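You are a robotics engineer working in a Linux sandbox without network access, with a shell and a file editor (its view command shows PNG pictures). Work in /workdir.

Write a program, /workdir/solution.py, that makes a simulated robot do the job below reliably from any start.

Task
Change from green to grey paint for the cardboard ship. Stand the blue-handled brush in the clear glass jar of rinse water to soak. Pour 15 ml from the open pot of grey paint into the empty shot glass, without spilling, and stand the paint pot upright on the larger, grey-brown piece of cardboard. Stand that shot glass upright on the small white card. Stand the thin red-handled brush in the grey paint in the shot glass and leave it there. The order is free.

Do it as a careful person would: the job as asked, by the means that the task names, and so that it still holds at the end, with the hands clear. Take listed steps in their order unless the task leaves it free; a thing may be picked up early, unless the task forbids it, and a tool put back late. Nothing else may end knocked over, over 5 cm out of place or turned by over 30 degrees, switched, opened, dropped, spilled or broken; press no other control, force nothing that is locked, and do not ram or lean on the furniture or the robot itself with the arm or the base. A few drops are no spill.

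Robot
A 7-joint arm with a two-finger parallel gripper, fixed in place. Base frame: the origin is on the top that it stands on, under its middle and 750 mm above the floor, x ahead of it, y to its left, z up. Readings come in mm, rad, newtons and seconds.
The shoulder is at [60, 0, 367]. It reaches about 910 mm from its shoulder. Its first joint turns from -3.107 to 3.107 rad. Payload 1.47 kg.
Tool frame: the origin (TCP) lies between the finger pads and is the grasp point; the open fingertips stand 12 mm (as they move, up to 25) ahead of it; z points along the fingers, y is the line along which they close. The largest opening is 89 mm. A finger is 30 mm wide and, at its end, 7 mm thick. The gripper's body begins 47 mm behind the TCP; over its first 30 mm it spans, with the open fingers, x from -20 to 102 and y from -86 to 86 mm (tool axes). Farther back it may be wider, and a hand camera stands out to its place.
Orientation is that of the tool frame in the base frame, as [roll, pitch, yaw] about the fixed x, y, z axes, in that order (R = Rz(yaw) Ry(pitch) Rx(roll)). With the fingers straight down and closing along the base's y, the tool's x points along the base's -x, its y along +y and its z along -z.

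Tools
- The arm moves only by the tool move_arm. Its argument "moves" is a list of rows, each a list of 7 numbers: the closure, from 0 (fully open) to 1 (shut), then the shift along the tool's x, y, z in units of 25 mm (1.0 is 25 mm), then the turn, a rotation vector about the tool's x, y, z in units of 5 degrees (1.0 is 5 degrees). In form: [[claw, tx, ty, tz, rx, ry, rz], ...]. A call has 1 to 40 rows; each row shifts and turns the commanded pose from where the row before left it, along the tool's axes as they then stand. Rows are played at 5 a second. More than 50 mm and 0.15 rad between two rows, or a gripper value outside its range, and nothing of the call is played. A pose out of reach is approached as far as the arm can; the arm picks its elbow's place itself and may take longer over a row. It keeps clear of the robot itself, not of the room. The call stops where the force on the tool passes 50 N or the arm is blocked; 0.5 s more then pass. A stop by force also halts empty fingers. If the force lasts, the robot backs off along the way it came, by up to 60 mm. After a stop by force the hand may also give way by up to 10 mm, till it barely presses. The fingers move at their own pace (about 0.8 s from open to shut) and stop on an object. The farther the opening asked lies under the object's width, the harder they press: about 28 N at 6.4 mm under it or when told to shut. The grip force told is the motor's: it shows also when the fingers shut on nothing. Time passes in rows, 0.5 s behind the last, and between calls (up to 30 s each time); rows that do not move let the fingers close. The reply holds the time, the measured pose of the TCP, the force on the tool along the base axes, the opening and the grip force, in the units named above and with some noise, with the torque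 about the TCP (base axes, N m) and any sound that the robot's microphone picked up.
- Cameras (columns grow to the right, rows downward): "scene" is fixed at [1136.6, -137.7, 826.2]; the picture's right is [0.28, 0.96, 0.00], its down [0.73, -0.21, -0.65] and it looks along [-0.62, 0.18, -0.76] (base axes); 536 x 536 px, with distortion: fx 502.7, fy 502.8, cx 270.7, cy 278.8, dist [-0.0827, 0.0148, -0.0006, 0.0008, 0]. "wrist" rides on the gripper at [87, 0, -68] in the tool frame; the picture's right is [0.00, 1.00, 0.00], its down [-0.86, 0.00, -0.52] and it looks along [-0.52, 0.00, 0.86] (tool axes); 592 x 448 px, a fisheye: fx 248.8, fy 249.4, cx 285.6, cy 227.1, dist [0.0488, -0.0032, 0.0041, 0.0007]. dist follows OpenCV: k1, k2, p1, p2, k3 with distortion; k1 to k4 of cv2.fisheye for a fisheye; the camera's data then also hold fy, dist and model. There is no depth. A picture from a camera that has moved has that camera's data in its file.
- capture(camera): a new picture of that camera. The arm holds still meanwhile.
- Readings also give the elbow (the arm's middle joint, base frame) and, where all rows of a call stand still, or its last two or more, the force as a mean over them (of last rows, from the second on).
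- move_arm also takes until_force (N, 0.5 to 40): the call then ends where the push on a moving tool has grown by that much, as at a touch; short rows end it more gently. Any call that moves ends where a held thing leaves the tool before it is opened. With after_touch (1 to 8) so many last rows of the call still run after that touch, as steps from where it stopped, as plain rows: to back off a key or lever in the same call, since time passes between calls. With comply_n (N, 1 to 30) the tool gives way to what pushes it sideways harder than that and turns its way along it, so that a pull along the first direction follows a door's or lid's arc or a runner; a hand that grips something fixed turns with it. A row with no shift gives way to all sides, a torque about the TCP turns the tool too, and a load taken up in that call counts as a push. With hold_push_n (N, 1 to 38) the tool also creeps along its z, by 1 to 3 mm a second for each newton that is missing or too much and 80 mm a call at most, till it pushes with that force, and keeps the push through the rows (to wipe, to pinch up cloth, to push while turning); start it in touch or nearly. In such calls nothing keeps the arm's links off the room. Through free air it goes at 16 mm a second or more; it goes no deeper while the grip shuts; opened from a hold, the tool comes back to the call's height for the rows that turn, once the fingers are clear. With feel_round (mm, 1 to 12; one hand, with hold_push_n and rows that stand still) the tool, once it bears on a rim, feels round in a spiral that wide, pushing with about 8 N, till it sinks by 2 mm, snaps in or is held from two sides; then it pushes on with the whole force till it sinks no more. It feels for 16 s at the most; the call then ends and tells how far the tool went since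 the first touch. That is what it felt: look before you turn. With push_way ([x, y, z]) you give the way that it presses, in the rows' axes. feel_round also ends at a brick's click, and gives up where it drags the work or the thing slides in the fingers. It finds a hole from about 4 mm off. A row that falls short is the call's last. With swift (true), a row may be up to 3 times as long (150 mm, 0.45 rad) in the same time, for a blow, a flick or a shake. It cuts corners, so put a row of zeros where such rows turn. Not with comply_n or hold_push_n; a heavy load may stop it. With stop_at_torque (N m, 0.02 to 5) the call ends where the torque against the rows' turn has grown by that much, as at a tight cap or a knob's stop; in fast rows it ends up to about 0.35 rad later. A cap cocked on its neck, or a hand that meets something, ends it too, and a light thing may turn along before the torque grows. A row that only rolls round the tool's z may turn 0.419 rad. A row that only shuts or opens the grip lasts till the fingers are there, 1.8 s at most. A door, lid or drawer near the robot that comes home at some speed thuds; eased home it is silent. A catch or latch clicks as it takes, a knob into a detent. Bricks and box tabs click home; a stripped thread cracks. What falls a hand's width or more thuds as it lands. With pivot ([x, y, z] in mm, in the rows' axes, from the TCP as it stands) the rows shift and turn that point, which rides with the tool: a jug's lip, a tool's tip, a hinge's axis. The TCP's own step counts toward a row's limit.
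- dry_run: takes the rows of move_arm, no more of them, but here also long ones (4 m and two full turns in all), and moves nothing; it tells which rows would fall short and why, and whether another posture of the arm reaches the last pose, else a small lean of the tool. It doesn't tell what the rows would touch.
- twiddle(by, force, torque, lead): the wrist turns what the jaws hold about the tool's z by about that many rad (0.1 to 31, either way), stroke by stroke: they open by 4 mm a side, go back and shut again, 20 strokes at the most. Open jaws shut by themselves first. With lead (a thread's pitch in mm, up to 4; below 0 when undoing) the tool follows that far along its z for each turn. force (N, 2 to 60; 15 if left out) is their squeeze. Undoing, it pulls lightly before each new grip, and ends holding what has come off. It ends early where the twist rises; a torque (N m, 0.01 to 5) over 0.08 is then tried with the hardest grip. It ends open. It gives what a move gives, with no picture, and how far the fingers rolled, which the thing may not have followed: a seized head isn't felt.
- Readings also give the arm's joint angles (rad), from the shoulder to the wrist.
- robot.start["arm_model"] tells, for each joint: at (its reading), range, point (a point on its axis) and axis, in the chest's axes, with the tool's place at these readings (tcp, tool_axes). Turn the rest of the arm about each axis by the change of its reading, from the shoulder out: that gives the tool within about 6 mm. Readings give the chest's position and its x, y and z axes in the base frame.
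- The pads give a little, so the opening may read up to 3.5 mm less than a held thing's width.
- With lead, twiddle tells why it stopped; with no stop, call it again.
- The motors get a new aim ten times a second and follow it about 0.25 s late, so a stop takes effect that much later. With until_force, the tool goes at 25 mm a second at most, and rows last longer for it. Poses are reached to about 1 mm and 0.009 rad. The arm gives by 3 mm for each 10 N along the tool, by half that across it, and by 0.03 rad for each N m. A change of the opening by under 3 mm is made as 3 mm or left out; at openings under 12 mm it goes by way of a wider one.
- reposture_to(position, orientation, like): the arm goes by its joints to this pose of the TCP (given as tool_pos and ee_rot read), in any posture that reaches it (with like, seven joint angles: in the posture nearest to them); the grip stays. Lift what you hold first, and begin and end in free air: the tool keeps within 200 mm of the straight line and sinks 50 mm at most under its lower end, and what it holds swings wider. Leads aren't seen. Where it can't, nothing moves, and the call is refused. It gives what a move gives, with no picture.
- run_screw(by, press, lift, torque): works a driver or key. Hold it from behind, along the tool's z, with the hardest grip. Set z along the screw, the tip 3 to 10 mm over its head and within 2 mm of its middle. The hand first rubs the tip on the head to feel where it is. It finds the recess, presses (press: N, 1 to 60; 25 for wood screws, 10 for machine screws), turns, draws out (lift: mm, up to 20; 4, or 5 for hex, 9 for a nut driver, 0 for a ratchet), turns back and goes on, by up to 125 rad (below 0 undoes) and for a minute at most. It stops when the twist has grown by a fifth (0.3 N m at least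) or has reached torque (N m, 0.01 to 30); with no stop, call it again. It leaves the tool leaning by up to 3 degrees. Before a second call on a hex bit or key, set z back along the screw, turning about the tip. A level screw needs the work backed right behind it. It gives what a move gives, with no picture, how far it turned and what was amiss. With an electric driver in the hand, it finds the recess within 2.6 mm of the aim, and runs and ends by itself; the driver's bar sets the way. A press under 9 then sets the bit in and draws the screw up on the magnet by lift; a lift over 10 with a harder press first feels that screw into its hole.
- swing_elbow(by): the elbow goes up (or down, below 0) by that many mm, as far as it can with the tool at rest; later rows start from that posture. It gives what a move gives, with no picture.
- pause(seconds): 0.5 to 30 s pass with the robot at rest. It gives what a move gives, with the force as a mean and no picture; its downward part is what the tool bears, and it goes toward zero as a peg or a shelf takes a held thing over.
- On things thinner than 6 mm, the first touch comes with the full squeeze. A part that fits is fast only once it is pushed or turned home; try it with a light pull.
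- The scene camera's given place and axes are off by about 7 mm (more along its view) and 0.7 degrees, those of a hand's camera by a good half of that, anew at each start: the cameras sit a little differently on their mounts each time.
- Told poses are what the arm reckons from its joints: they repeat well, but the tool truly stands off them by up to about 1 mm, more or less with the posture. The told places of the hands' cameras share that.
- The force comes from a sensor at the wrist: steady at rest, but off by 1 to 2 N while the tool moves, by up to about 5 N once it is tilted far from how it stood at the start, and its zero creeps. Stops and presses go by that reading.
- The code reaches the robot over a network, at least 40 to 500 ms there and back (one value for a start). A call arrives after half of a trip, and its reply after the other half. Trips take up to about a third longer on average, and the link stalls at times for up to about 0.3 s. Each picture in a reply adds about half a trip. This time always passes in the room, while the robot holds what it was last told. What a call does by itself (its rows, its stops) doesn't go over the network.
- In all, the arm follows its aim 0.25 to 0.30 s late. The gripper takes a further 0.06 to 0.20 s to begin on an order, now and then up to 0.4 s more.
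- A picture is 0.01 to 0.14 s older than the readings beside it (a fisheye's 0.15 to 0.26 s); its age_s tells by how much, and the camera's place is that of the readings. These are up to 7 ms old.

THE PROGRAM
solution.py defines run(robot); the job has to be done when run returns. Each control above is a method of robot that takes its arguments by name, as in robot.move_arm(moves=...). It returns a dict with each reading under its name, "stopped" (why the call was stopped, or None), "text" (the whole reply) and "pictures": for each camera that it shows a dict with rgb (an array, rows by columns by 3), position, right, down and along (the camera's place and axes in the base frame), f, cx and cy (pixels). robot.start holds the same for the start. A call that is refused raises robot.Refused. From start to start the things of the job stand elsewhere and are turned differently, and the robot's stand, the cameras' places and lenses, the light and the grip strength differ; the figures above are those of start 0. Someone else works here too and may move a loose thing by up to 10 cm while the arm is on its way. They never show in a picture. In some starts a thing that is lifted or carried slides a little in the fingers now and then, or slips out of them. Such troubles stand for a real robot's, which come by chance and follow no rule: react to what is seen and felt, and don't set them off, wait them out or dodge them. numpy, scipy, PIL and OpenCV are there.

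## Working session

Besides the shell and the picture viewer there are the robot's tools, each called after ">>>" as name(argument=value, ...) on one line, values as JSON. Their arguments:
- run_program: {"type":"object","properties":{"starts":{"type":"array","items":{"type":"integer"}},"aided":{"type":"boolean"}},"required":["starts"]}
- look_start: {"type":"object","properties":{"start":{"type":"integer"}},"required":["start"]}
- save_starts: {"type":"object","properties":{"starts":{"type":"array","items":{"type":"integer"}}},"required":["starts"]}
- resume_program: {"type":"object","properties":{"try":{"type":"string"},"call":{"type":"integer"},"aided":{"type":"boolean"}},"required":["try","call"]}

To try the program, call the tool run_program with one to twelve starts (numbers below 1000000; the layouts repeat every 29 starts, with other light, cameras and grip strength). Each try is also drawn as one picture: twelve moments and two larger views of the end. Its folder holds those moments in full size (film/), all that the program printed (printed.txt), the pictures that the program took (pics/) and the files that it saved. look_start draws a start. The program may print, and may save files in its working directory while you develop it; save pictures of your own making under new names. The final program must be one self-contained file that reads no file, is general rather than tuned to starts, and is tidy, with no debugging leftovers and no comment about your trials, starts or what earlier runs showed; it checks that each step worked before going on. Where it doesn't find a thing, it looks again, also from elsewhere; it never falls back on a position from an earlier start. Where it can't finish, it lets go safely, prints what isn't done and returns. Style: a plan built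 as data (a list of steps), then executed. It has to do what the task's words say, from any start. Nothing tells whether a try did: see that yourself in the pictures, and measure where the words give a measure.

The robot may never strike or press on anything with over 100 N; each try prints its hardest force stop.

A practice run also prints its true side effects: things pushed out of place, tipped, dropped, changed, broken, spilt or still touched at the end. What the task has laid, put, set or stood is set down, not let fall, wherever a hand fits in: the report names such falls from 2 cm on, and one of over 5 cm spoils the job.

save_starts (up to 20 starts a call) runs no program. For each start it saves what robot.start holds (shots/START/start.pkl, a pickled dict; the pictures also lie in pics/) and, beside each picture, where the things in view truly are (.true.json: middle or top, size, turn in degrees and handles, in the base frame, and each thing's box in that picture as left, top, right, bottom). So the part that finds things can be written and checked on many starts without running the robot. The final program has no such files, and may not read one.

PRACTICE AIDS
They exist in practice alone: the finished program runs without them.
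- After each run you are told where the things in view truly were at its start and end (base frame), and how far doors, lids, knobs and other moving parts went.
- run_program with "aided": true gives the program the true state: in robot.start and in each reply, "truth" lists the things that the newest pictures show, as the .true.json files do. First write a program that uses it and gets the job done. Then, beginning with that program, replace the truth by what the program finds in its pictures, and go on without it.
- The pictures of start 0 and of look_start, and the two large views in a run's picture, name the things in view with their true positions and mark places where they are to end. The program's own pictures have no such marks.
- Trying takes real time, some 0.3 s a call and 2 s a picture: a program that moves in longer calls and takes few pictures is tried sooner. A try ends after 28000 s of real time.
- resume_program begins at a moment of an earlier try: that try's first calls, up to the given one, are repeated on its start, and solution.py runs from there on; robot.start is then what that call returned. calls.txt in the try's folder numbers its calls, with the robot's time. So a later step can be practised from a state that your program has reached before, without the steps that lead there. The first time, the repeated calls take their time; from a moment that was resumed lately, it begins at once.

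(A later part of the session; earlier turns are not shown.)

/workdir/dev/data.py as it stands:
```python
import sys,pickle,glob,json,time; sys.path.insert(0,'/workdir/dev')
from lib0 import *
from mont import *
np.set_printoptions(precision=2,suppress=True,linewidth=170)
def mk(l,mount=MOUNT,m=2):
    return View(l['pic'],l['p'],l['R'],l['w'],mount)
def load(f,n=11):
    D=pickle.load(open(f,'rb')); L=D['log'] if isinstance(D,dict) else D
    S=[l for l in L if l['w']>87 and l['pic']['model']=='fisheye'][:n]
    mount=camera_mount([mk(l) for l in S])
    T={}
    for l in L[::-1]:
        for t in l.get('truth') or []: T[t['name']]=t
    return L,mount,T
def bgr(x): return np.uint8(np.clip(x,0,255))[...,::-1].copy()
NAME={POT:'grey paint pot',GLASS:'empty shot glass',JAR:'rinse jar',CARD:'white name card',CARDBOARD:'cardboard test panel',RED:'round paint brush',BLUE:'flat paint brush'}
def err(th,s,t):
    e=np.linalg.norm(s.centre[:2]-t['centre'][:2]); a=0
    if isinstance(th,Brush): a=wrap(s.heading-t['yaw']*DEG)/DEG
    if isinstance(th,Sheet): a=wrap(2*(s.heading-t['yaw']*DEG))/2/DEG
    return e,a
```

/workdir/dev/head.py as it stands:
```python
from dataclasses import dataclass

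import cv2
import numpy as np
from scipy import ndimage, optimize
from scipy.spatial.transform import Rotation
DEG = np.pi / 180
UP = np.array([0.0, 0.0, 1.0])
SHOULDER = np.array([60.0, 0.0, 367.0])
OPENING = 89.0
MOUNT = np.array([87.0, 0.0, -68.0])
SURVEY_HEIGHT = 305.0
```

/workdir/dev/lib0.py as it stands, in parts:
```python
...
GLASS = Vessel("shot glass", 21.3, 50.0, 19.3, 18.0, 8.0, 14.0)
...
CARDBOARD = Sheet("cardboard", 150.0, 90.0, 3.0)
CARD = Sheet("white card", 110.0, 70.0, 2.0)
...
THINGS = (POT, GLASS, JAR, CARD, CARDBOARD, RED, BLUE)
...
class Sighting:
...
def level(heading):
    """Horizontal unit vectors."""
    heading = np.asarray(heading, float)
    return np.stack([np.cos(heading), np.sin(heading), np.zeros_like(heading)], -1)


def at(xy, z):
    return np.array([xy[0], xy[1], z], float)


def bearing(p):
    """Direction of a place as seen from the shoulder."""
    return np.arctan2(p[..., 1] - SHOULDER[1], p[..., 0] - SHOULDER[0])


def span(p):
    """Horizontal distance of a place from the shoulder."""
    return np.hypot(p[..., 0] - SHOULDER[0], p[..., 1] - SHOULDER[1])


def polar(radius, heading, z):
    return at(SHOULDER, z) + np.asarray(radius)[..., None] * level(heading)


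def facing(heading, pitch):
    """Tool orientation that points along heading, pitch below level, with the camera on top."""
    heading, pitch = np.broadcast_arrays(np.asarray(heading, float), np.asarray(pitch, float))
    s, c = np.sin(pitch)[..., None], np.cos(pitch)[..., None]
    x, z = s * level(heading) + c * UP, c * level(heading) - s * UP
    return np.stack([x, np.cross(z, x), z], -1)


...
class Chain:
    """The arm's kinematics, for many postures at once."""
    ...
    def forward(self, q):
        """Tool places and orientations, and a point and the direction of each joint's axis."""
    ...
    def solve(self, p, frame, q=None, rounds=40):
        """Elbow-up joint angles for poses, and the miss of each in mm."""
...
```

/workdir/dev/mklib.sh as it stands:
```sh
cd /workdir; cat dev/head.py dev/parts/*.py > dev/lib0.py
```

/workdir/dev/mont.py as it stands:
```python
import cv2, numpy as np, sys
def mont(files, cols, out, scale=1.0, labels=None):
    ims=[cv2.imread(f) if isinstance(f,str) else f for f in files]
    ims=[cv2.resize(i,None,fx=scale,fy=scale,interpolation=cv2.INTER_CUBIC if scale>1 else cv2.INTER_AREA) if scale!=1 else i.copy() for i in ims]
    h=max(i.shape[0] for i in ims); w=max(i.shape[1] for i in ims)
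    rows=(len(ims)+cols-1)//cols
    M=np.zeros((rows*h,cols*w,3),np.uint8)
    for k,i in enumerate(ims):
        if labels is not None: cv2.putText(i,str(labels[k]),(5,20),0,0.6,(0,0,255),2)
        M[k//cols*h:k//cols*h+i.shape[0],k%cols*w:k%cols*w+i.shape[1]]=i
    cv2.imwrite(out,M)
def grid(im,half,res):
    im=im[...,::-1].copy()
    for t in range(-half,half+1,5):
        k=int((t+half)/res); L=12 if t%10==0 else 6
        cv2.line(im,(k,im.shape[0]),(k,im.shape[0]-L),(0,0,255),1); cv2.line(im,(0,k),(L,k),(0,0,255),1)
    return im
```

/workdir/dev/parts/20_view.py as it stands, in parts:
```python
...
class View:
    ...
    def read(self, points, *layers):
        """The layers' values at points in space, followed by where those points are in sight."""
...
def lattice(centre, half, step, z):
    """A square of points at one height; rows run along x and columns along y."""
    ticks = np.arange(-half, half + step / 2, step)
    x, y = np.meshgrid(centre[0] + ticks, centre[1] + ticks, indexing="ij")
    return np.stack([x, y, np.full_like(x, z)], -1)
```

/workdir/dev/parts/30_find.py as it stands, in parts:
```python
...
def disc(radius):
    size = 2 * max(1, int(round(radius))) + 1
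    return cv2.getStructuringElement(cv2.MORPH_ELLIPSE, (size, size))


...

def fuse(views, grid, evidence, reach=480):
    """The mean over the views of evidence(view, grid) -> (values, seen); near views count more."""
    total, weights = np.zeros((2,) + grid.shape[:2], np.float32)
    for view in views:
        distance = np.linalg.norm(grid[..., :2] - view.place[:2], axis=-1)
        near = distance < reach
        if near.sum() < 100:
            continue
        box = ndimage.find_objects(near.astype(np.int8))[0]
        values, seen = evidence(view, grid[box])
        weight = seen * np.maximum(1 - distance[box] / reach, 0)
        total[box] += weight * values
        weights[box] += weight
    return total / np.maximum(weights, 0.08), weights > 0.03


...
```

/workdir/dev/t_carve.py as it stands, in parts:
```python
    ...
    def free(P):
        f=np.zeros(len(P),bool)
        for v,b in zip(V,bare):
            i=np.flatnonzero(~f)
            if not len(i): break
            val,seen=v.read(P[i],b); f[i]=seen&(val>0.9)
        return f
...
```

>>> run_program(starts=[0,2,4,5,6,7,8,10,13,14,15], aided=true)

```text
start 0: the program ran to its end; ended at 56 s after 26 calls; force stops 0; side effects: none; picture: runs/009_start0/film.png
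truly, at the start (base frame, mm): flat paint brush middle [537.0, -110.0, 4.0], turned -7.0 degrees; rinse jar middle [394.0, -187.0, 43.0], turned -66.0 degrees; grey paint pot middle [658.0, 93.0, 25.0], turned -133.0 degrees; empty shot glass middle [757.0, 101.0, 25.0], turned 102.0 degrees; cardboard test panel middle [279.0, 21.0, 1.0], turned 117.0 degrees; white name card middle [888.0, 70.0, 1.0], turned 97.0 degrees; round paint brush middle [470.0, 14.0, 3.0], turned -108.0 degrees
truly, at the end (base frame, mm): flat paint brush middle [537.0, -110.0, 4.0], turned -7.0 degrees; rinse jar middle [394.0, -187.0, 43.0], turned -66.0 degrees; grey paint pot middle [658.0, 93.0, 25.0], turned -133.0 degrees; empty shot glass middle [757.0, 101.0, 25.0], turned 102.0 degrees; cardboard test panel middle [279.0, 21.0, 1.0], turned 117.0 degrees; white name card middle [888.0, 70.0, 1.0], turned 97.0 degrees; round paint brush middle [470.0, 14.0, 3.0], turned -108.0 degrees; red flag middle [662.0, -234.0, 188.0], turned 174.0 degrees; sponge middle [450.0, -500.0, 16.0]; cardboard ship middle [684.0, -235.0, 93.0], turned 174.0 degrees; gun turret middle [768.0, -233.0, 99.0], turned to 45.0 degrees (shut 0.0, open 70.0); green paint bottle cap middle [215.0, -410.0, 100.0], turned 180.0 degrees; green paint bottle middle [215.0, -410.0, 52.0], turned 180.0 degrees
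truly, parts that move: dryer switch slides from 0 (shut) to 22 (open) mm: -0 at the start, -0 to -0 on the way, -0 at the end; gun turret turns from 0 (shut) to 70 (open) degrees: 45 at the start, 45 to 45 on the way, 45 at the end
cpu 2 calls 26 pics 11

start 2: the program ran to its end; ended at 42 s after 28 calls; force stops 0; side effects: none; picture: runs/009_start2/film.png
truly, at the start (base frame, mm): flat paint brush middle [528.0, 373.0, 4.0], turned 38.0 degrees; rinse jar middle [585.0, 130.0, 43.0], turned 167.0 degrees; grey paint pot middle [342.0, 373.0, 25.0], turned 177.0 degrees; empty shot glass middle [442.0, 561.0, 25.0], turned -65.0 degrees; cardboard test panel middle [258.0, 251.0, 1.0], turned -26.0 degrees; white name card middle [492.0, 683.0, 1.0], turned 94.0 degrees; round paint brush middle [433.0, 226.0, 3.0], turned 136.0 degrees; red paint pot cap middle [315.0, 18.0, 48.0], turned -135.0 degrees; red paint pot middle [315.0, 18.0, 25.0], turned -135.0 degrees
truly, at the end (base frame, mm): flat paint brush middle [528.0, 373.0, 4.0], turned 38.0 degrees; rinse jar middle [585.0, 130.0, 43.0], turned 167.0 degrees; grey paint pot middle [342.0, 373.0, 25.0], turned 177.0 degrees; empty shot glass middle [442.0, 561.0, 25.0], turned -65.0 degrees; cardboard test panel middle [258.0, 251.0, 1.0], turned -26.0 degrees; white name card middle [492.0, 683.0, 1.0], turned 94.0 degrees; round paint brush middle [433.0, 226.0, 3.0], turned 136.0 degrees; sponge middle [742.0, 35.0, 16.0]; red flag middle [705.0, 374.0, 188.0], turned -140.0 degrees; green paint bottle cap middle [513.0, -67.0, 100.0], turned -135.0 degrees; green paint bottle middle [513.0, -67.0, 52.0], turned -135.0 degrees; cardboard ship middle [720.0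, 389.0, 93.0], turned -140.0 degrees; gun turret middle [778.0, 450.0, 99.0], turned to 45.0 degrees (shut 0.0, open 70.0); brush pot middle [534.0, -216.0, 63.0], turned -135.0 degrees
truly, parts that move: dryer switch slides from 0 (shut) to 22 (open) mm: -0 at the start, -0 to -0 on the way, -0 at the end; glue gun switch slides from 0 (shut) to 12 (open) mm: 0 at the start, 0 to 0 on the way, 0 at the end; hot glue stick in the gun slides from 0 (shut) to 46 (open) mm: 0 at the start, 0 to 0 on the way, 0 at the end; glue gun trigger slides from 0 (shut) to 11 (open) mm: -0 at the start, -0 to -0 on the way, -0 at the end; gun turret turns from 0 (shut) to 70 (open) degrees: 45 at the start, 45 to 45 on the way, 45 at the end
cpu 2 calls 28 pics 11

start 4: the program ran to its end; ended at 49 s after 30 calls; force stops 0; side effects: none; picture: runs/009_start4/film.png
truly, at the start (base frame, mm): flat paint brush middle [537.0, -110.0, 4.0], turned -7.0 degrees; rinse jar middle [212.0, -225.0, 43.0], turned -94.0 degrees; grey paint pot middle [598.0, 95.0, 25.0], turned 167.0 degrees; empty shot glass middle [554.0, 19.0, 25.0], turned -28.0 degrees; cardboard test panel middle [472.0, 109.0, 1.0], turned 172.0 degrees; white name card middle [881.0, 90.0, 1.0], turned 148.0 degrees; round paint brush middle [313.0, -73.0, 3.0], turned -94.0 degrees; red flag middle [662.0, -234.0, 188.0], turned 174.0 degrees; cardboard ship middle [684.0, -235.0, 93.0], turned 174.0 degrees; gun turret middle [768.0, -233.0, 99.0], turned to 45.0 degrees (shut 0.0, open 70.0); shot glass of paint middle [724.0, -129.0, 25.0], turned 180.0 degrees; red paint pot cap middle [135.0, -210.0, 48.0], turned 180.0 degrees
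truly, at the end (base frame, mm): flat paint brush middle [537.0, -110.0, 4.0], turned -7.0 degrees; rinse jar middle [212.0, -225.0, 43.0], turned -94.0 degrees; grey paint pot middle [598.0, 95.0, 25.0], turned 167.0 degrees; empty shot glass middle [554.0, 19.0, 25.0], turned -28.0 degrees; cardboard test panel middle [472.0, 109.0, 1.0], turned 172.0 degrees; white name card middle [881.0, 90.0, 1.0], turned 148.0 degrees; round paint brush middle [313.0, -73.0, 3.0], turned -94.0 degrees; shot glass of paint middle [724.0, -129.0, 25.0], turned 180.0 degrees; red flag middle [662.0, -234.0, 188.0], turned 174.0 degrees; gun turret middle [768.0, -233.0, 99.0], turned to 45.0 degrees (shut 0.0, open 70.0); cardboard ship middle [684.0, -235.0, 93.0], turned 174.0 degrees
truly, parts that move: gun turret turns from 0 (shut) to 70 (open) degrees: 45 at the start, 45 to 45 on the way, 45 at the end; dryer switch slides from 0 (shut) to 22 (open) mm: -0 at the start, -0 to -0 on the way, -0 at the end
cpu 1 calls 30 pics 11

start 5: the program ran to its end; ended at 41 s after 28 calls; force stops 0; side effects: none; picture: runs/009_start5/film.png
truly, at the start (base frame, mm): flat paint brush middle [498.0, 408.0, 4.0], turned -137.0 degrees; rinse jar middle [488.0, 144.0, 43.0], turned -84.0 degrees; grey paint pot middle [419.0, 518.0, 25.0], turned -58.0 degrees; empty shot glass middle [484.0, 581.0, 25.0], turned -28.0 degrees; cardboard test panel middle [206.0, 291.0, 1.0], turned -152.0 degrees; white name card middle [561.0, 632.0, 1.0], turned -83.0 degrees; round paint brush middle [279.0, 150.0, 3.0], turned -102.0 degrees
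truly, at the end (base frame, mm): flat paint brush middle [498.0, 408.0, 4.0], turned -137.0 degrees; rinse jar middle [488.0, 144.0, 43.0], turned -84.0 degrees; grey paint pot middle [419.0, 518.0, 25.0], turned -58.0 degrees; empty shot glass middle [484.0, 581.0, 25.0], turned -28.0 degrees; cardboard test panel middle [206.0, 291.0, 1.0], turned -152.0 degrees; white name card middle [561.0, 632.0, 1.0], turned -83.0 degrees; round paint brush middle [279.0, 150.0, 3.0], turned -102.0 degrees; sponge middle [707.0, 0.0, 16.0]; red flag middle [669.0, 338.0, 188.0], turned -140.0 degrees; green paint bottle cap middle [477.0, -102.0, 100.0], turned -135.0 degrees; cardboard ship middle [685.0, 353.0, 93.0], turned -140.0 degrees; gun turret middle [742.0, 414.0, 99.0], turned to 45.0 degrees (shut 0.0, open 70.0); green paint bottle middle [477.0, -102.0, 52.0], turned -135.0 degrees
truly, parts that move: dryer switch slides from 0 (shut) to 22 (open) mm: -0 at the start, -0 to -0 on the way, -0 at the end; glue gun switch slides from 0 (shut) to 12 (open) mm: 0 at the start, 0 to 0 on the way, 0 at the end; hot glue stick in the gun slides from 0 (shut) to 46 (open) mm: 0 at the start, 0 to 0 on the way, 0 at the end; glue gun trigger slides from 0 (shut) to 11 (open) mm: -0 at the start, -0 to -0 on the way, -0 at the end; gun turret turns from 0 (shut) to 70 (open) degrees: 45 at the start, 45 to 45 on the way, 45 at the end
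cpu 2 calls 28 pics 11

start 6: the program ran to its end; ended at 44 s after 28 calls; force stops 0; side effects: none; picture: runs/009_start6/film.png
truly, at the start (base frame, mm): flat paint brush middle [530.0, 274.0, 4.0], turned -35.0 degrees; rinse jar middle [465.0, 113.0, 43.0], turned 28.0 degrees; grey paint pot middle [334.0, 494.0, 25.0], turned 174.0 degrees; empty shot glass middle [570.0, 545.0, 25.0], turned 78.0 degrees; cardboard test panel middle [206.0, 340.0, 1.0], turned 144.0 degrees; white name card middle [441.0, 600.0, 1.0], turned -46.0 degrees; round paint brush middle [287.0, 187.0, 3.0], turned -115.0 degrees; red paint pot cap middle [350.0, 53.0, 48.0], turned -135.0 degrees; red paint pot middle [350.0, 53.0, 25.0], turned -135.0 degrees; red flag middle [740.0, 409.0, 188.0], turned -140.0 degrees
truly, at the end (base frame, mm): flat paint brush middle [530.0, 274.0, 4.0], turned -35.0 degrees; rinse jar middle [465.0, 113.0, 43.0], turned 28.0 degrees; grey paint pot middle [334.0, 494.0, 25.0], turned 174.0 degrees; empty shot glass middle [570.0, 545.0, 25.0], turned 78.0 degrees; cardboard test panel middle [206.0, 340.0, 1.0], turned 144.0 degrees; white name card middle [441.0, 600.0, 1.0], turned -46.0 degrees; round paint brush middle [287.0, 187.0, 3.0], turned -115.0 degrees; sponge middle [778.0, 71.0, 16.0]; green paint bottle cap middle [548.0, -32.0, 100.0], turned -135.0 degrees; green paint bottle middle [548.0, -32.0, 52.0], turned -135.0 degrees; red flag middle [740.0, 409.0, 188.0], turned -140.0 degrees; brush pot middle [569.0, -180.0, 63.0], turned -135.0 degrees; cardboard ship middle [756.0, 424.0, 93.0], turned -140.0 degrees; grey paint pot cap middle [438.0, -14.0, 6.0], turned -135.0 degrees
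truly, parts that move: dryer switch slides from 0 (shut) to 22 (open) mm: -0 at the start, -0 to -0 on the way, -0 at the end; hot glue stick in the gun slides from 0 (shut) to 46 (open) mm: 0 at the start, 0 to 0 on the way, 0 at the end; glue gun switch slides from 0 (shut) to 12 (open) mm: 0 at the start, 0 to 0 on the way, 0 at the end; glue gun trigger slides from 0 (shut) to 11 (open) mm: -0 at the start, -0 to -0 on the way, -0 at the end; gun turret turns from 0 (shut) to 70 (open) degrees: 45 at the start, 45 to 45 on the way, 45 at the end
cpu 2 calls 28 pics 11

start 7: the program ran to its end; ended at 47 s after 28 calls; force stops 0; side effects: none; picture: runs/009_start7/film.png
truly, at the start (base frame, mm): flat paint brush middle [476.0, 416.0, 4.0], turned 66.0 degrees; rinse jar middle [469.0, 142.0, 43.0], turned -143.0 degrees; grey paint pot middle [337.0, 517.0, 25.0], turned 50.0 degrees; empty shot glass middle [510.0, 680.0, 25.0], turned 44.0 degrees; cardboard test panel middle [231.0, 383.0, 1.0], turned -98.0 degrees; white name card middle [593.0, 588.0, 1.0], turned 125.0 degrees; round paint brush middle [291.0, 187.0, 3.0], turned -91.0 degrees
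truly, at the end (base frame, mm): flat paint brush middle [476.0, 416.0, 4.0], turned 66.0 degrees; rinse jar middle [469.0, 142.0, 43.0], turned -143.0 degrees; grey paint pot middle [337.0, 517.0, 25.0], turned 50.0 degrees; empty shot glass middle [510.0, 680.0, 25.0], turned 44.0 degrees; cardboard test panel middle [231.0, 383.0, 1.0], turned -98.0 degrees; white name card middle [593.0, 588.0, 1.0], turned 125.0 degrees; round paint brush middle [291.0, 187.0, 3.0], turned -91.0 degrees; sponge middle [742.0, 35.0, 16.0]; red flag middle [705.0, 374.0, 188.0], turned -140.0 degrees; green paint bottle cap middle [513.0, -67.0, 100.0], turned -135.0 degrees; cardboard ship middle [720.0, 389.0, 93.0], turned -140.0 degrees; green paint bottle middle [513.0, -67.0, 52.0], turned -135.0 degrees; gun turret middle [778.0, 450.0, 99.0], turned to 45.0 degrees (shut 0.0, open 70.0)
truly, parts that move: dryer switch slides from 0 (shut) to 22 (open) mm: -0 at the start, -0 to -0 on the way, -0 at the end; hot glue stick in the gun slides from 0 (shut) to 46 (open) mm: 0 at the start, 0 to 0 on the way, 0 at the end; glue gun trigger slides from 0 (shut) to 11 (open) mm: -0 at the start, -0 to -0 on the way, -0 at the end; glue gun switch slides from 0 (shut) to 12 (open) mm: 0 at the start, 0 to 0 on the way, 0 at the end; gun turret turns from 0 (shut) to 70 (open) degrees: 45 at the start, 45 to 45 on the way, 45 at the end
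cpu 2 calls 28 pics 11

start 8: the program ran to its end; ended at 41 s after 27 calls; force stops 0; side effects: none; picture: runs/009_start8/film.png
truly, at the start (base frame, mm): flat paint brush middle [537.0, -110.0, 4.0], turned -7.0 degrees; rinse jar middle [311.0, -420.0, 43.0], turned -163.0 degrees; grey paint pot middle [237.0, -9.0, 25.0], turned 21.0 degrees; empty shot glass middle [556.0, 39.0, 25.0], turned -132.0 degrees; cardboard test panel middle [393.0, 109.0, 1.0], turned 32.0 degrees; white name card middle [806.0, 105.0, 1.0], turned 142.0 degrees; round paint brush middle [184.0, -137.0, 3.0], turned 167.0 degrees; red flag middle [662.0, -234.0, 188.0], turned 174.0 degrees; green paint bottle cap middle [215.0, -410.0, 100.0], turned 180.0 degrees; green paint bottle middle [215.0, -410.0, 52.0], turned 180.0 degrees; red paint pot cap middle [135.0, -210.0, 48.0], turned 180.0 degrees; red paint pot middle [135.0, -210.0, 25.0], turned 180.0 degrees; sponge middle [450.0, -500.0, 16.0]; grey paint pot cap middle [150.0, -320.0, 6.0], turned 180.0 degrees; cardboard ship middle [684.0, -235.0, 93.0], turned 174.0 degrees
truly, at the end (base frame, mm): flat paint brush middle [537.0, -110.0, 4.0], turned -7.0 degrees; rinse jar middle [311.0, -420.0, 43.0], turned -163.0 degrees; grey paint pot middle [237.0, -9.0, 25.0], turned 21.0 degrees; empty shot glass middle [556.0, 39.0, 25.0], turned -132.0 degrees; cardboard test panel middle [393.0, 109.0, 1.0], turned 32.0 degrees; white name card middle [806.0, 105.0, 1.0], turned 142.0 degrees; round paint brush middle [184.0, -137.0, 3.0], turned 167.0 degrees; shot glass of paint middle [724.0, -129.0, 25.0], turned 180.0 degrees; red flag middle [662.0, -234.0, 188.0], turned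 174.0 degrees; gun turret middle [768.0, -233.0, 99.0], turned to 45.0 degrees (shut 0.0, open 70.0); cardboard ship middle [684.0, -235.0, 93.0], turned 174.0 degrees
truly, parts that move: gun turret turns from 0 (shut) to 70 (open) degrees: 45 at the start, 45 to 45 on the way, 45 at the end
cpu 2 calls 27 pics 11

start 10: the program ran to its end; ended at 46 s after 28 calls; force stops 0; side effects: none; picture: runs/009_start10/film.png
truly, at the start (base frame, mm): flat paint brush middle [637.0, -110.0, 4.0], turned -7.0 degrees; rinse jar middle [486.0, -400.0, 43.0], turned -16.0 degrees; grey paint pot middle [371.0, 99.0, 25.0], turned 69.0 degrees; empty shot glass middle [837.0, 7.0, 25.0], turned -95.0 degrees; cardboard test panel middle [534.0, 26.0, 1.0], turned 137.0 degrees; white name card middle [812.0, 137.0, 1.0], turned -36.0 degrees; round paint brush middle [221.0, -52.0, 3.0], turned 71.0 degrees
truly, at the end (base frame, mm): flat paint brush middle [637.0, -110.0, 4.0], turned -7.0 degrees; rinse jar middle [486.0, -400.0, 43.0], turned -16.0 degrees; grey paint pot middle [371.0, 99.0, 25.0], turned 69.0 degrees; empty shot glass middle [837.0, 7.0, 25.0], turned -95.0 degrees; cardboard test panel middle [534.0, 26.0, 1.0], turned 137.0 degrees; white name card middle [812.0, 137.0, 1.0], turned -36.0 degrees; round paint brush middle [221.0, -52.0, 3.0], turned 71.0 degrees; sponge middle [550.0, -500.0, 16.0]; green paint bottle cap middle [315.0, -410.0, 100.0], turned 180.0 degrees; red flag middle [762.0, -234.0, 188.0], turned 174.0 degrees; green paint bottle middle [315.0, -410.0, 52.0], turned 180.0 degrees; brush pot middle [225.0, -530.0, 63.0], turned 180.0 degrees; cardboard ship middle [784.0, -235.0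, 93.0], turned 174.0 degrees
truly, parts that move: dryer switch slides from 0 (shut) to 22 (open) mm: -0 at the start, -0 to -0 on the way, -0 at the end; gun turret turns from 0 (shut) to 70 (open) degrees: 45 at the start, 45 to 45 on the way, 45 at the end
cpu 2 calls 28 pics 11

start 13: the program ran to its end; ended at 45 s after 28 calls; force stops 0; side effects: none; picture: runs/009_start13/film.png
truly, at the start (base frame, mm): flat paint brush middle [588.0, 14.0, 4.0], turned 79.0 degrees; rinse jar middle [322.0, -289.0, 43.0], turned 141.0 degrees; grey paint pot middle [493.0, 18.0, 25.0], turned 114.0 degrees; empty shot glass middle [678.0, 86.0, 25.0], turned -138.0 degrees; cardboard test panel middle [302.0, 72.0, 1.0], turned 155.0 degrees; white name card middle [803.0, 115.0, 1.0], turned 66.0 degrees; round paint brush middle [240.0, -81.0, 3.0], turned -142.0 degrees; red flag middle [662.0, -234.0, 188.0], turned 174.0 degrees
truly, at the end (base frame, mm): flat paint brush middle [588.0, 14.0, 4.0], turned 79.0 degrees; rinse jar middle [322.0, -289.0, 43.0], turned 141.0 degrees; grey paint pot middle [493.0, 18.0, 25.0], turned 114.0 degrees; empty shot glass middle [678.0, 86.0, 25.0], turned -138.0 degrees; cardboard test panel middle [302.0, 72.0, 1.0], turned 155.0 degrees; white name card middle [803.0, 115.0, 1.0], turned 66.0 degrees; round paint brush middle [240.0, -81.0, 3.0], turned -142.0 degrees; shot glass of paint middle [724.0, -129.0, 25.0], turned 180.0 degrees; red flag middle [662.0, -234.0, 188.0], turned 174.0 degrees; gun turret middle [768.0, -233.0, 99.0], turned to 45.0 degrees (shut 0.0, open 70.0); cardboard ship middle [684.0, -235.0, 93.0], turned 174.0 degrees
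truly, parts that move: dryer switch slides from 0 (shut) to 22 (open) mm: -0 at the start, -0 to -0 on the way, -0 at the end; gun turret turns from 0 (shut) to 70 (open) degrees: 45 at the start, 45 to 45 on the way, 45 at the end
cpu 2 calls 28 pics 11

start 14: the program ran to its end; ended at 49 s after 28 calls; force stops 0; side effects: none; picture: runs/009_start14/film.png
truly, at the start (base frame, mm): flat paint brush middle [402.0, 480.0, 4.0], turned -38.0 degrees; rinse jar middle [540.0, -54.0, 43.0], turned -75.0 degrees; grey paint pot middle [356.0, 409.0, 25.0], turned 128.0 degrees; empty shot glass middle [292.0, 470.0, 25.0], turned 146.0 degrees; cardboard test panel middle [203.0, 322.0, 1.0], turned -82.0 degrees; white name card middle [463.0, 629.0, 1.0], turned 55.0 degrees; round paint brush middle [385.0, 81.0, 3.0], turned -133.0 degrees
truly, at the end (base frame, mm): flat paint brush middle [402.0, 480.0, 4.0], turned -38.0 degrees; rinse jar middle [540.0, -54.0, 43.0], turned -75.0 degrees; grey paint pot middle [356.0, 409.0, 25.0], turned 128.0 degrees; empty shot glass middle [292.0, 470.0, 25.0], turned 146.0 degrees; cardboard test panel middle [203.0, 322.0, 1.0], turned -82.0 degrees; white name card middle [463.0, 629.0, 1.0], turned 55.0 degrees; round paint brush middle [385.0, 81.0, 3.0], turned -133.0 degrees; red flag middle [634.0, 303.0, 188.0], turned -140.0 degrees; sponge middle [672.0, -35.0, 16.0]; cardboard ship middle [650.0, 318.0, 93.0], turned -140.0 degrees; gun turret middle [707.0, 379.0, 99.0], turned to 45.0 degrees (shut 0.0, open 70.0); green paint bottle cap middle [442.0, -138.0, 100.0], turned -135.0 degrees
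truly, parts that move: gun turret turns from 0 (shut) to 70 (open) degrees: 45 at the start, 45 to 45 on the way, 45 at the end; dryer switch slides from 0 (shut) to 22 (open) mm: -0 at the start, -0 to -0 on the way, -0 at the end; glue gun switch slides from 0 (shut) to 12 (open) mm: 0 at the start, 0 to 0 on the way, 0 at the end; glue gun trigger slides from 0 (shut) to 11 (open) mm: -0 at the start, -0 to -0 on the way, -0 at the end
cpu 2 calls 28 pics 11

start 15: the program ran to its end; ended at 47 s after 30 calls; force stops 0; side effects: none; picture: runs/009_start15/film.png
truly, at the start (base frame, mm): flat paint brush middle [391.0, 308.0, 4.0], turned -150.0 degrees; rinse jar middle [518.0, 191.0, 43.0], turned 122.0 degrees; grey paint pot middle [363.0, 510.0, 25.0], turned 146.0 degrees; empty shot glass middle [287.0, 434.0, 25.0], turned -10.0 degrees; cardboard test panel middle [163.0, 320.0, 1.0], turned 142.0 degrees; white name card middle [534.0, 577.0, 1.0], turned 101.0 degrees; round paint brush middle [403.0, 85.0, 3.0], turned -11.0 degrees
truly, at the end (base frame, mm): flat paint brush middle [391.0, 308.0, 4.0], turned -150.0 degrees; rinse jar middle [518.0, 191.0, 43.0], turned 122.0 degrees; grey paint pot middle [363.0, 510.0, 25.0], turned 146.0 degrees; empty shot glass middle [287.0, 434.0, 25.0], turned -10.0 degrees; cardboard test panel middle [163.0, 320.0, 1.0], turned 142.0 degrees; white name card middle [534.0, 577.0, 1.0], turned 101.0 degrees; round paint brush middle [403.0, 85.0, 3.0], turned -11.0 degrees; sponge middle [742.0, 35.0, 16.0]; red flag middle [705.0, 374.0, 188.0], turned -140.0 degrees; green paint bottle cap middle [513.0, -67.0, 100.0], turned -135.0 degrees; green paint bottle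 middle [513.0, -67.0, 52.0], turned -135.0 degrees; cardboard ship middle [720.0, 389.0, 93.0], turned -140.0 degrees; gun turret middle [778.0, 450.0, 99.0], turned to 45.0 degrees (shut 0.0, open 70.0); brush pot middle [534.0, -216.0, 63.0], turned -135.0 degrees
truly, parts that move: dryer switch slides from 0 (shut) to 22 (open) mm: -0 at the start, -0 to -0 on the way, -0 at the end; hot glue stick in the gun slides from 0 (shut) to 46 (open) mm: 0 at the start, 0 to 0 on the way, 0 at the end; glue gun switch slides from 0 (shut) to 12 (open) mm: 0 at the start, 0 to 0 on the way, 0 at the end; glue gun trigger slides from 0 (shut) to 11 (open) mm: -0 at the start, -0 to -0 on the way, -0 at the end; gun turret turns from 0 (shut) to 70 (open) degrees: 45 at the start, 45 to 45 on the way, 45 at the end
cpu 1 calls 30 pics 11
```

```bash
cd /workdir/dev; cat > parts/50_desk.py <<'E'
# ---------------------------------------------------------------- the desk and what stands on it

def desk_top(grid, vote):
    """The rectangle that takes in the most votes for wood."""
    best = np.zeros(vote.shape, bool)
    for heading in np.arange(0, 90) * DEG:
        strips = [np.ones(vote.shape, bool)] * 2
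        for k in (0, 1, 0, 1):
            bins = ((grid - grid[0, 0]) @ level(heading + k * np.pi / 2) / CELL).astype(int)
            bins -= bins.min()
            total = np.cumsum(np.bincount(bins.ravel(), (vote * strips[1 - k]).ravel()))
            last = np.argmax(total - np.minimum.accumulate(total))
            strips[k] = (bins > np.argmin(total[:last + 1])) & (bins <= last)
        if vote[strips[0] & strips[1]].sum() > vote[best].sum():
            best = strips[0] & strips[1]
    return best


def block(low, high, step=12):
    ticks = [np.linspace(a, b, int((b - a) / step) + 2) for a, b in zip(low, high)]
    return np.stack(np.meshgrid(*ticks), -1).reshape(-1, 3)


def tube(centre, radius, top):
    ring = centre + radius * level(np.arange(0, 360, 15) * DEG)
    return (ring + np.arange(top, 0, -8.0)[:, None, None] * UP).reshape(-1, 3)


def outside(thing, place, points):
    """How far points lie outside the footprint of a thing."""
    offset = points - place.centre
    if isinstance(thing, Vessel):
        return np.hypot(offset[..., 0], offset[..., 1]) - thing.radius
    width = thing.width if isinstance(thing, Sheet) else 3 * thing.radius
    return np.maximum(np.abs(offset @ level(place.heading)) - thing.length / 2,
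                      np.abs(offset @ level(place.heading + np.pi / 2)) - width / 2)


class Desk:
    """Where the things of the job are, and the room that is not known to be free."""

    def __init__(self, views, heading):
        self.centre = polar(400, heading, 0)
        self.grid = lattice(self.centre, 630, CELL, 0)
        self.heights = np.arange(0, 225, 8.0)
        wood, seen = fuse(views, self.grid, lambda view, points: view.read(points, np.float32(view.wood > 0.68)), 900)
        blue, _ = fuse(views, self.grid, lambda view, points: view.read(points, view.log[..., 2] - view.log[..., 0]), 900)
        self.top = ndimage.binary_erosion(desk_top(self.grid, np.where(seen, wood - 0.4, 0.01)))
        wall = ndimage.binary_opening(blue > 0.15, iterations=3) & ndimage.binary_dilation(self.top, iterations=7)
        wall = self.grid[wall & ~self.top][::3] + np.arange(0, 500, 25.0)[:, None, None] * UP
        self.fixed = np.vstack([wall.reshape(-1, 3), block(*STAND), tube(np.zeros(3), 70, 450)])
        self.solid = np.repeat(self.top[..., None], len(self.heights), 2)
        self.sightings = np.zeros(self.solid.shape, np.int16)
        self.accounted = np.zeros(self.top.shape, bool)
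        self.places, self.standing = {}, {}
        for view in views:
            self.carve(view)

    def carve(self, view):
        """Frees the room through which a picture shows the bare desk."""
        cells = np.nonzero(self.solid)
        bare = cv2.erode(np.float32(view.wood > 0.68), disc(1))
        wood, seen = view.read(self.grid[cells[:2]] + self.heights[cells[2], None] * UP, bare)
        self.solid[cells] = ~(seen & (wood > 0.9))
        self.sightings[cells] += seen

    def note(self, thing, place):
        self.places[thing] = place
        self.accounted |= outside(thing, place, self.grid) < 14

    def clutter(self):
        """Points of all that rises from the desk and is not a thing of the job."""
        layer = self.solid[..., 0] & ~self.accounted
        layer = ndimage.binary_dilation(ndimage.binary_opening(layer, np.ones((2, 2)))) & layer
        points = [self.grid[layer]]
        for k, z in list(enumerate(self.heights))[1:]:
            layer = (ndimage.binary_dilation(layer) if k % 2 else layer) & self.solid[..., k] & ~self.accounted
            if z > 125:
                layer &= self.sightings[..., k] >= 4
            points.append(self.grid[layer] + z * UP)
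        return np.vstack(points)

    def obstacles(self, *but):
        """A search tree of all that is in the way, but for the things named."""
        points = [self.fixed, self.clutter()]
        for thing, place in self.places.items():
            if thing in but or isinstance(thing, Sheet):
                continue
            if isinstance(thing, Vessel):
                points.append(tube(place.centre, thing.radius, thing.top))
            elif thing in self.standing:
                points.append(np.linspace(*self.standing[thing], 30))
            else:
                along = np.linspace(-0.5, 0.5, 30)[:, None] * thing.length * level(place.heading)
                points.append(at(place.centre, 2 * thing.radius) + along)
        return cKDTree(np.vstack(points))


E
cat >> head.py <<'E'
CELL = 7.0
STAND = (-160, -130, 60), (150, 255, 125)
E
sed -i 's/^from scipy.spatial.transform/from scipy.spatial import cKDTree\nfrom scipy.spatial.transform/' head.py
sed -i 's/^def fuse(views, grid, evidence, reach=480):/def fuse(views, grid, evidence, reach=480):/' parts/30_find.py
sh mklib.sh
cat >> data.py <<'E'
def truth_sighting(t): return Sighting(at(t['centre'],0),t.get('yaw',0)*DEG,1.0)
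def surveys(): return sorted(glob.glob('/workdir/runs/00[89]_*/log.pkl'),key=lambda f:int(f.split('start')[1].split('/')[0]))
def mkdesk(f):
    L,mount,T=load(f); V=[mk(l,mount) for l in L[:11]]
    d=Desk(V,np.mean([bearing(v.p) for v in V[5:]]))
    for th in THINGS: d.note(th,truth_sighting(T[NAME[th]]))
    return d,V,T
E
cat > t_desk.py <<'E'
from data import *
ims=[]
for f in surveys():
    t0=time.time(); d,V,T=mkdesk(f); P=d.obstacles().data
    H=np.zeros(d.top.shape); ij=np.round((P-d.grid[0,0])[:,:2]/CELL).astype(int); ok=(ij>=0).all(1)&(ij<H.shape[0]).all(1)
    np.maximum.at(H,tuple(ij[ok].T),P[ok,2]+8)
    h=cv2.applyColorMap(np.uint8(np.clip(H,0,255)),cv2.COLORMAP_TURBO); h[~d.top&(H==0)]=90
    for th in (CARD,CARDBOARD): h[(outside(th,d.places[th],d.grid)<0)&(H==0)]=255
    ims.append(cv2.resize(h,None,fx=2,fy=2,interpolation=cv2.INTER_NEAREST)); print(len(P),round(time.time()-t0,1),end='|')
mont(ims,5,'../view/a.png',labels=[f.split('start')[1].split('/')[0] for f in surveys()])
E
python3 t_desk.py
```

```text
65788 2.0|76470 2.0|76983 1.6|34448 1.3|69260 1.7|70666 1.6|62803 1.6|75401 1.7|30957 1.3|66174 1.5|30876 1.4|72159 1.7|66880 1.6|67875 1.7|35019 1.3|32500 1.4|41915 1.4|32683 1.3|31719 1.4|
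```

View /workdir/view/a.png

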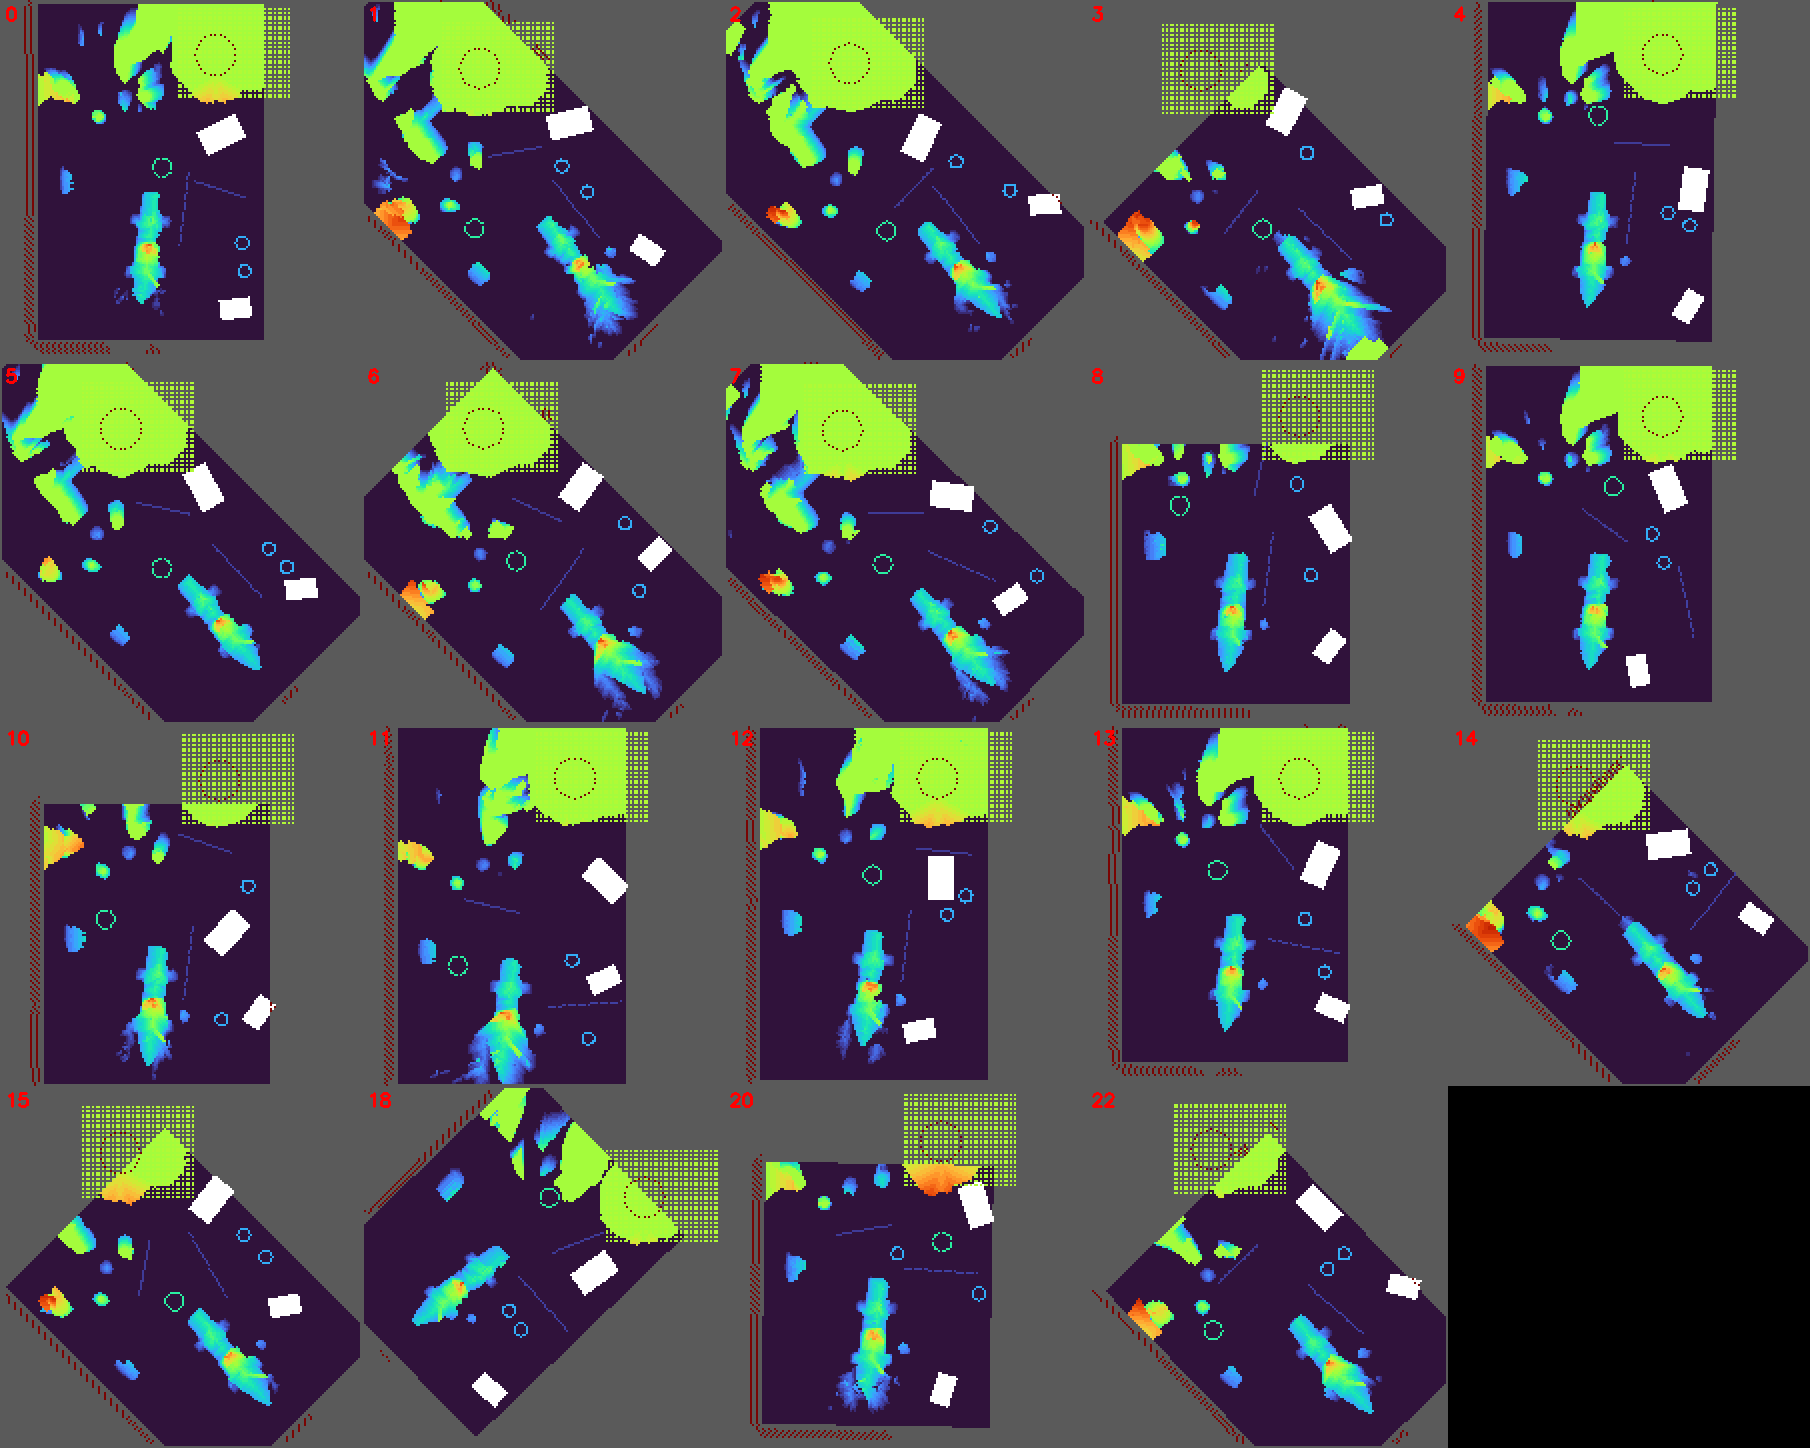

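```bash
cd /workdir/dev; python3 - <<'E'
s=open('parts/50_desk.py').read()
s=s.replace("""desk_top(self.grid, np.where(seen, wood - 0.4, 0.01)))""","""desk_top(self.grid, np.where(seen & (span(self.grid) > 300), wood - 0.35, 0.02)))""")
s=s.replace("""        wall = ndimage.binary_opening(blue > 0.15, iterations=3) &""","""        wall = ndimage.binary_opening(blue > 0.3, iterations=5) & (span(self.grid) > 350) &""")
s=s.replace("""            layer = (ndimage.binary_dilation(layer) if k % 2 else layer) & self.solid[..., k] & ~self.accounted
            if z > 125:
                layer &= self.sightings[..., k] >= 4
            points.append(self.grid[layer] + z * UP)
""","""            layer = (ndimage.binary_dilation(layer) if k % 2 else layer) & self.solid[..., k] & ~self.accounted
            if z > 125:
                layer &= self.sightings[..., k] >= 4
            points.append(self.grid[layer] + z * UP)
            if k == 2:      # paint may stand in a glass, which the pictures show as free room
                points += [self.grid[layer] + z * UP for z in (30, 40, GLASS.top)]
""")
open('parts/50_desk.py','w').write(s)
E
sh mklib.sh; cat > t_reach.py <<'E'
from data import *
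D=pickle.load(open('../runs/009_start0/log.pkl','rb')); c=Chain(D['start']); print(c.limits.T)
for z,pitch in ((40,38),(25,38),(120,33),(120,60),(40,90),(120,20),(48,45)):
    r=np.arange(600,900,2.0); q,m=c.solve(polar(r,0*r,z),facing(0*r,pitch*DEG),rounds=60)
    i=np.flatnonzero(m<1)[-1]; _,_,pts,_=c.forward(q[i-10:i+1:5]); print(z,pitch,r[i],q[i-10],q[i,3],np.linalg.norm(pts[:,5]-SHOULDER,axis=1))
print(pts[0])
E
python3 t_reach.py; python3 t_desk.py >/dev/null; python3 -c "
import cv2; a=cv2.imread('../view/a.png'); cv2.imwrite('../view/a.png',cv2.resize(a,None,fx=.55,fy=.55,interpolation=cv2.INTER_AREA))"
```

```text
[[-3.05 -2.02 -3.05 -0.05 -3.05 -1.66 -3.05]
 [ 3.05  2.06  3.05  3.16  3.05  3.11  3.05]]
40 38 846.0 [ 0.    1.51 -0.    0.88  0.   -0.16 -0.  ] 0.43029788934153795 [630.13 639.42 648.73]
25 38 840.0 [ 0.    1.54 -0.    0.88  0.   -0.19 -0.  ] 0.4213370812834652 [630.36 639.55 648.77]
120 33 872.0 [ 0.    1.41 -0.    0.9   0.   -0.16 -0.  ] 0.49750037633533856 [628.82 638.42 648.04]
120 60 834.0 [ 0.    1.24 -0.    0.9  -0.    0.48  0.  ] 0.42445657253562535 [628.88 638.82 648.76]
40 90 720.0 [ 0.    1.25  0.    0.89 -0.    0.99  0.  ] 0.39991166273950474 [629.23 639.15 648.81]
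120 20 864.0 [ 0.    1.52 -0.    0.87  0.   -0.47 -0.  ] 0.4202089348898417 [631.01 640.31 648.77]
48 45 846.0 [ 0.    1.45 -0.    0.89 -0.    0.02  0.  ] 0.4234541223684866 [629.75 639.25 648.76]
[[ 60.    -0.22 367.  ]
 [ 60.    -0.22 367.  ]
 [350.87  -0.16 402.61]
 [357.26  -0.2  350.42]
 [657.78  -0.14 168.9 ]
 [657.78  -0.14 168.9 ]
 [780.15  -0.01 154.  ]]
```

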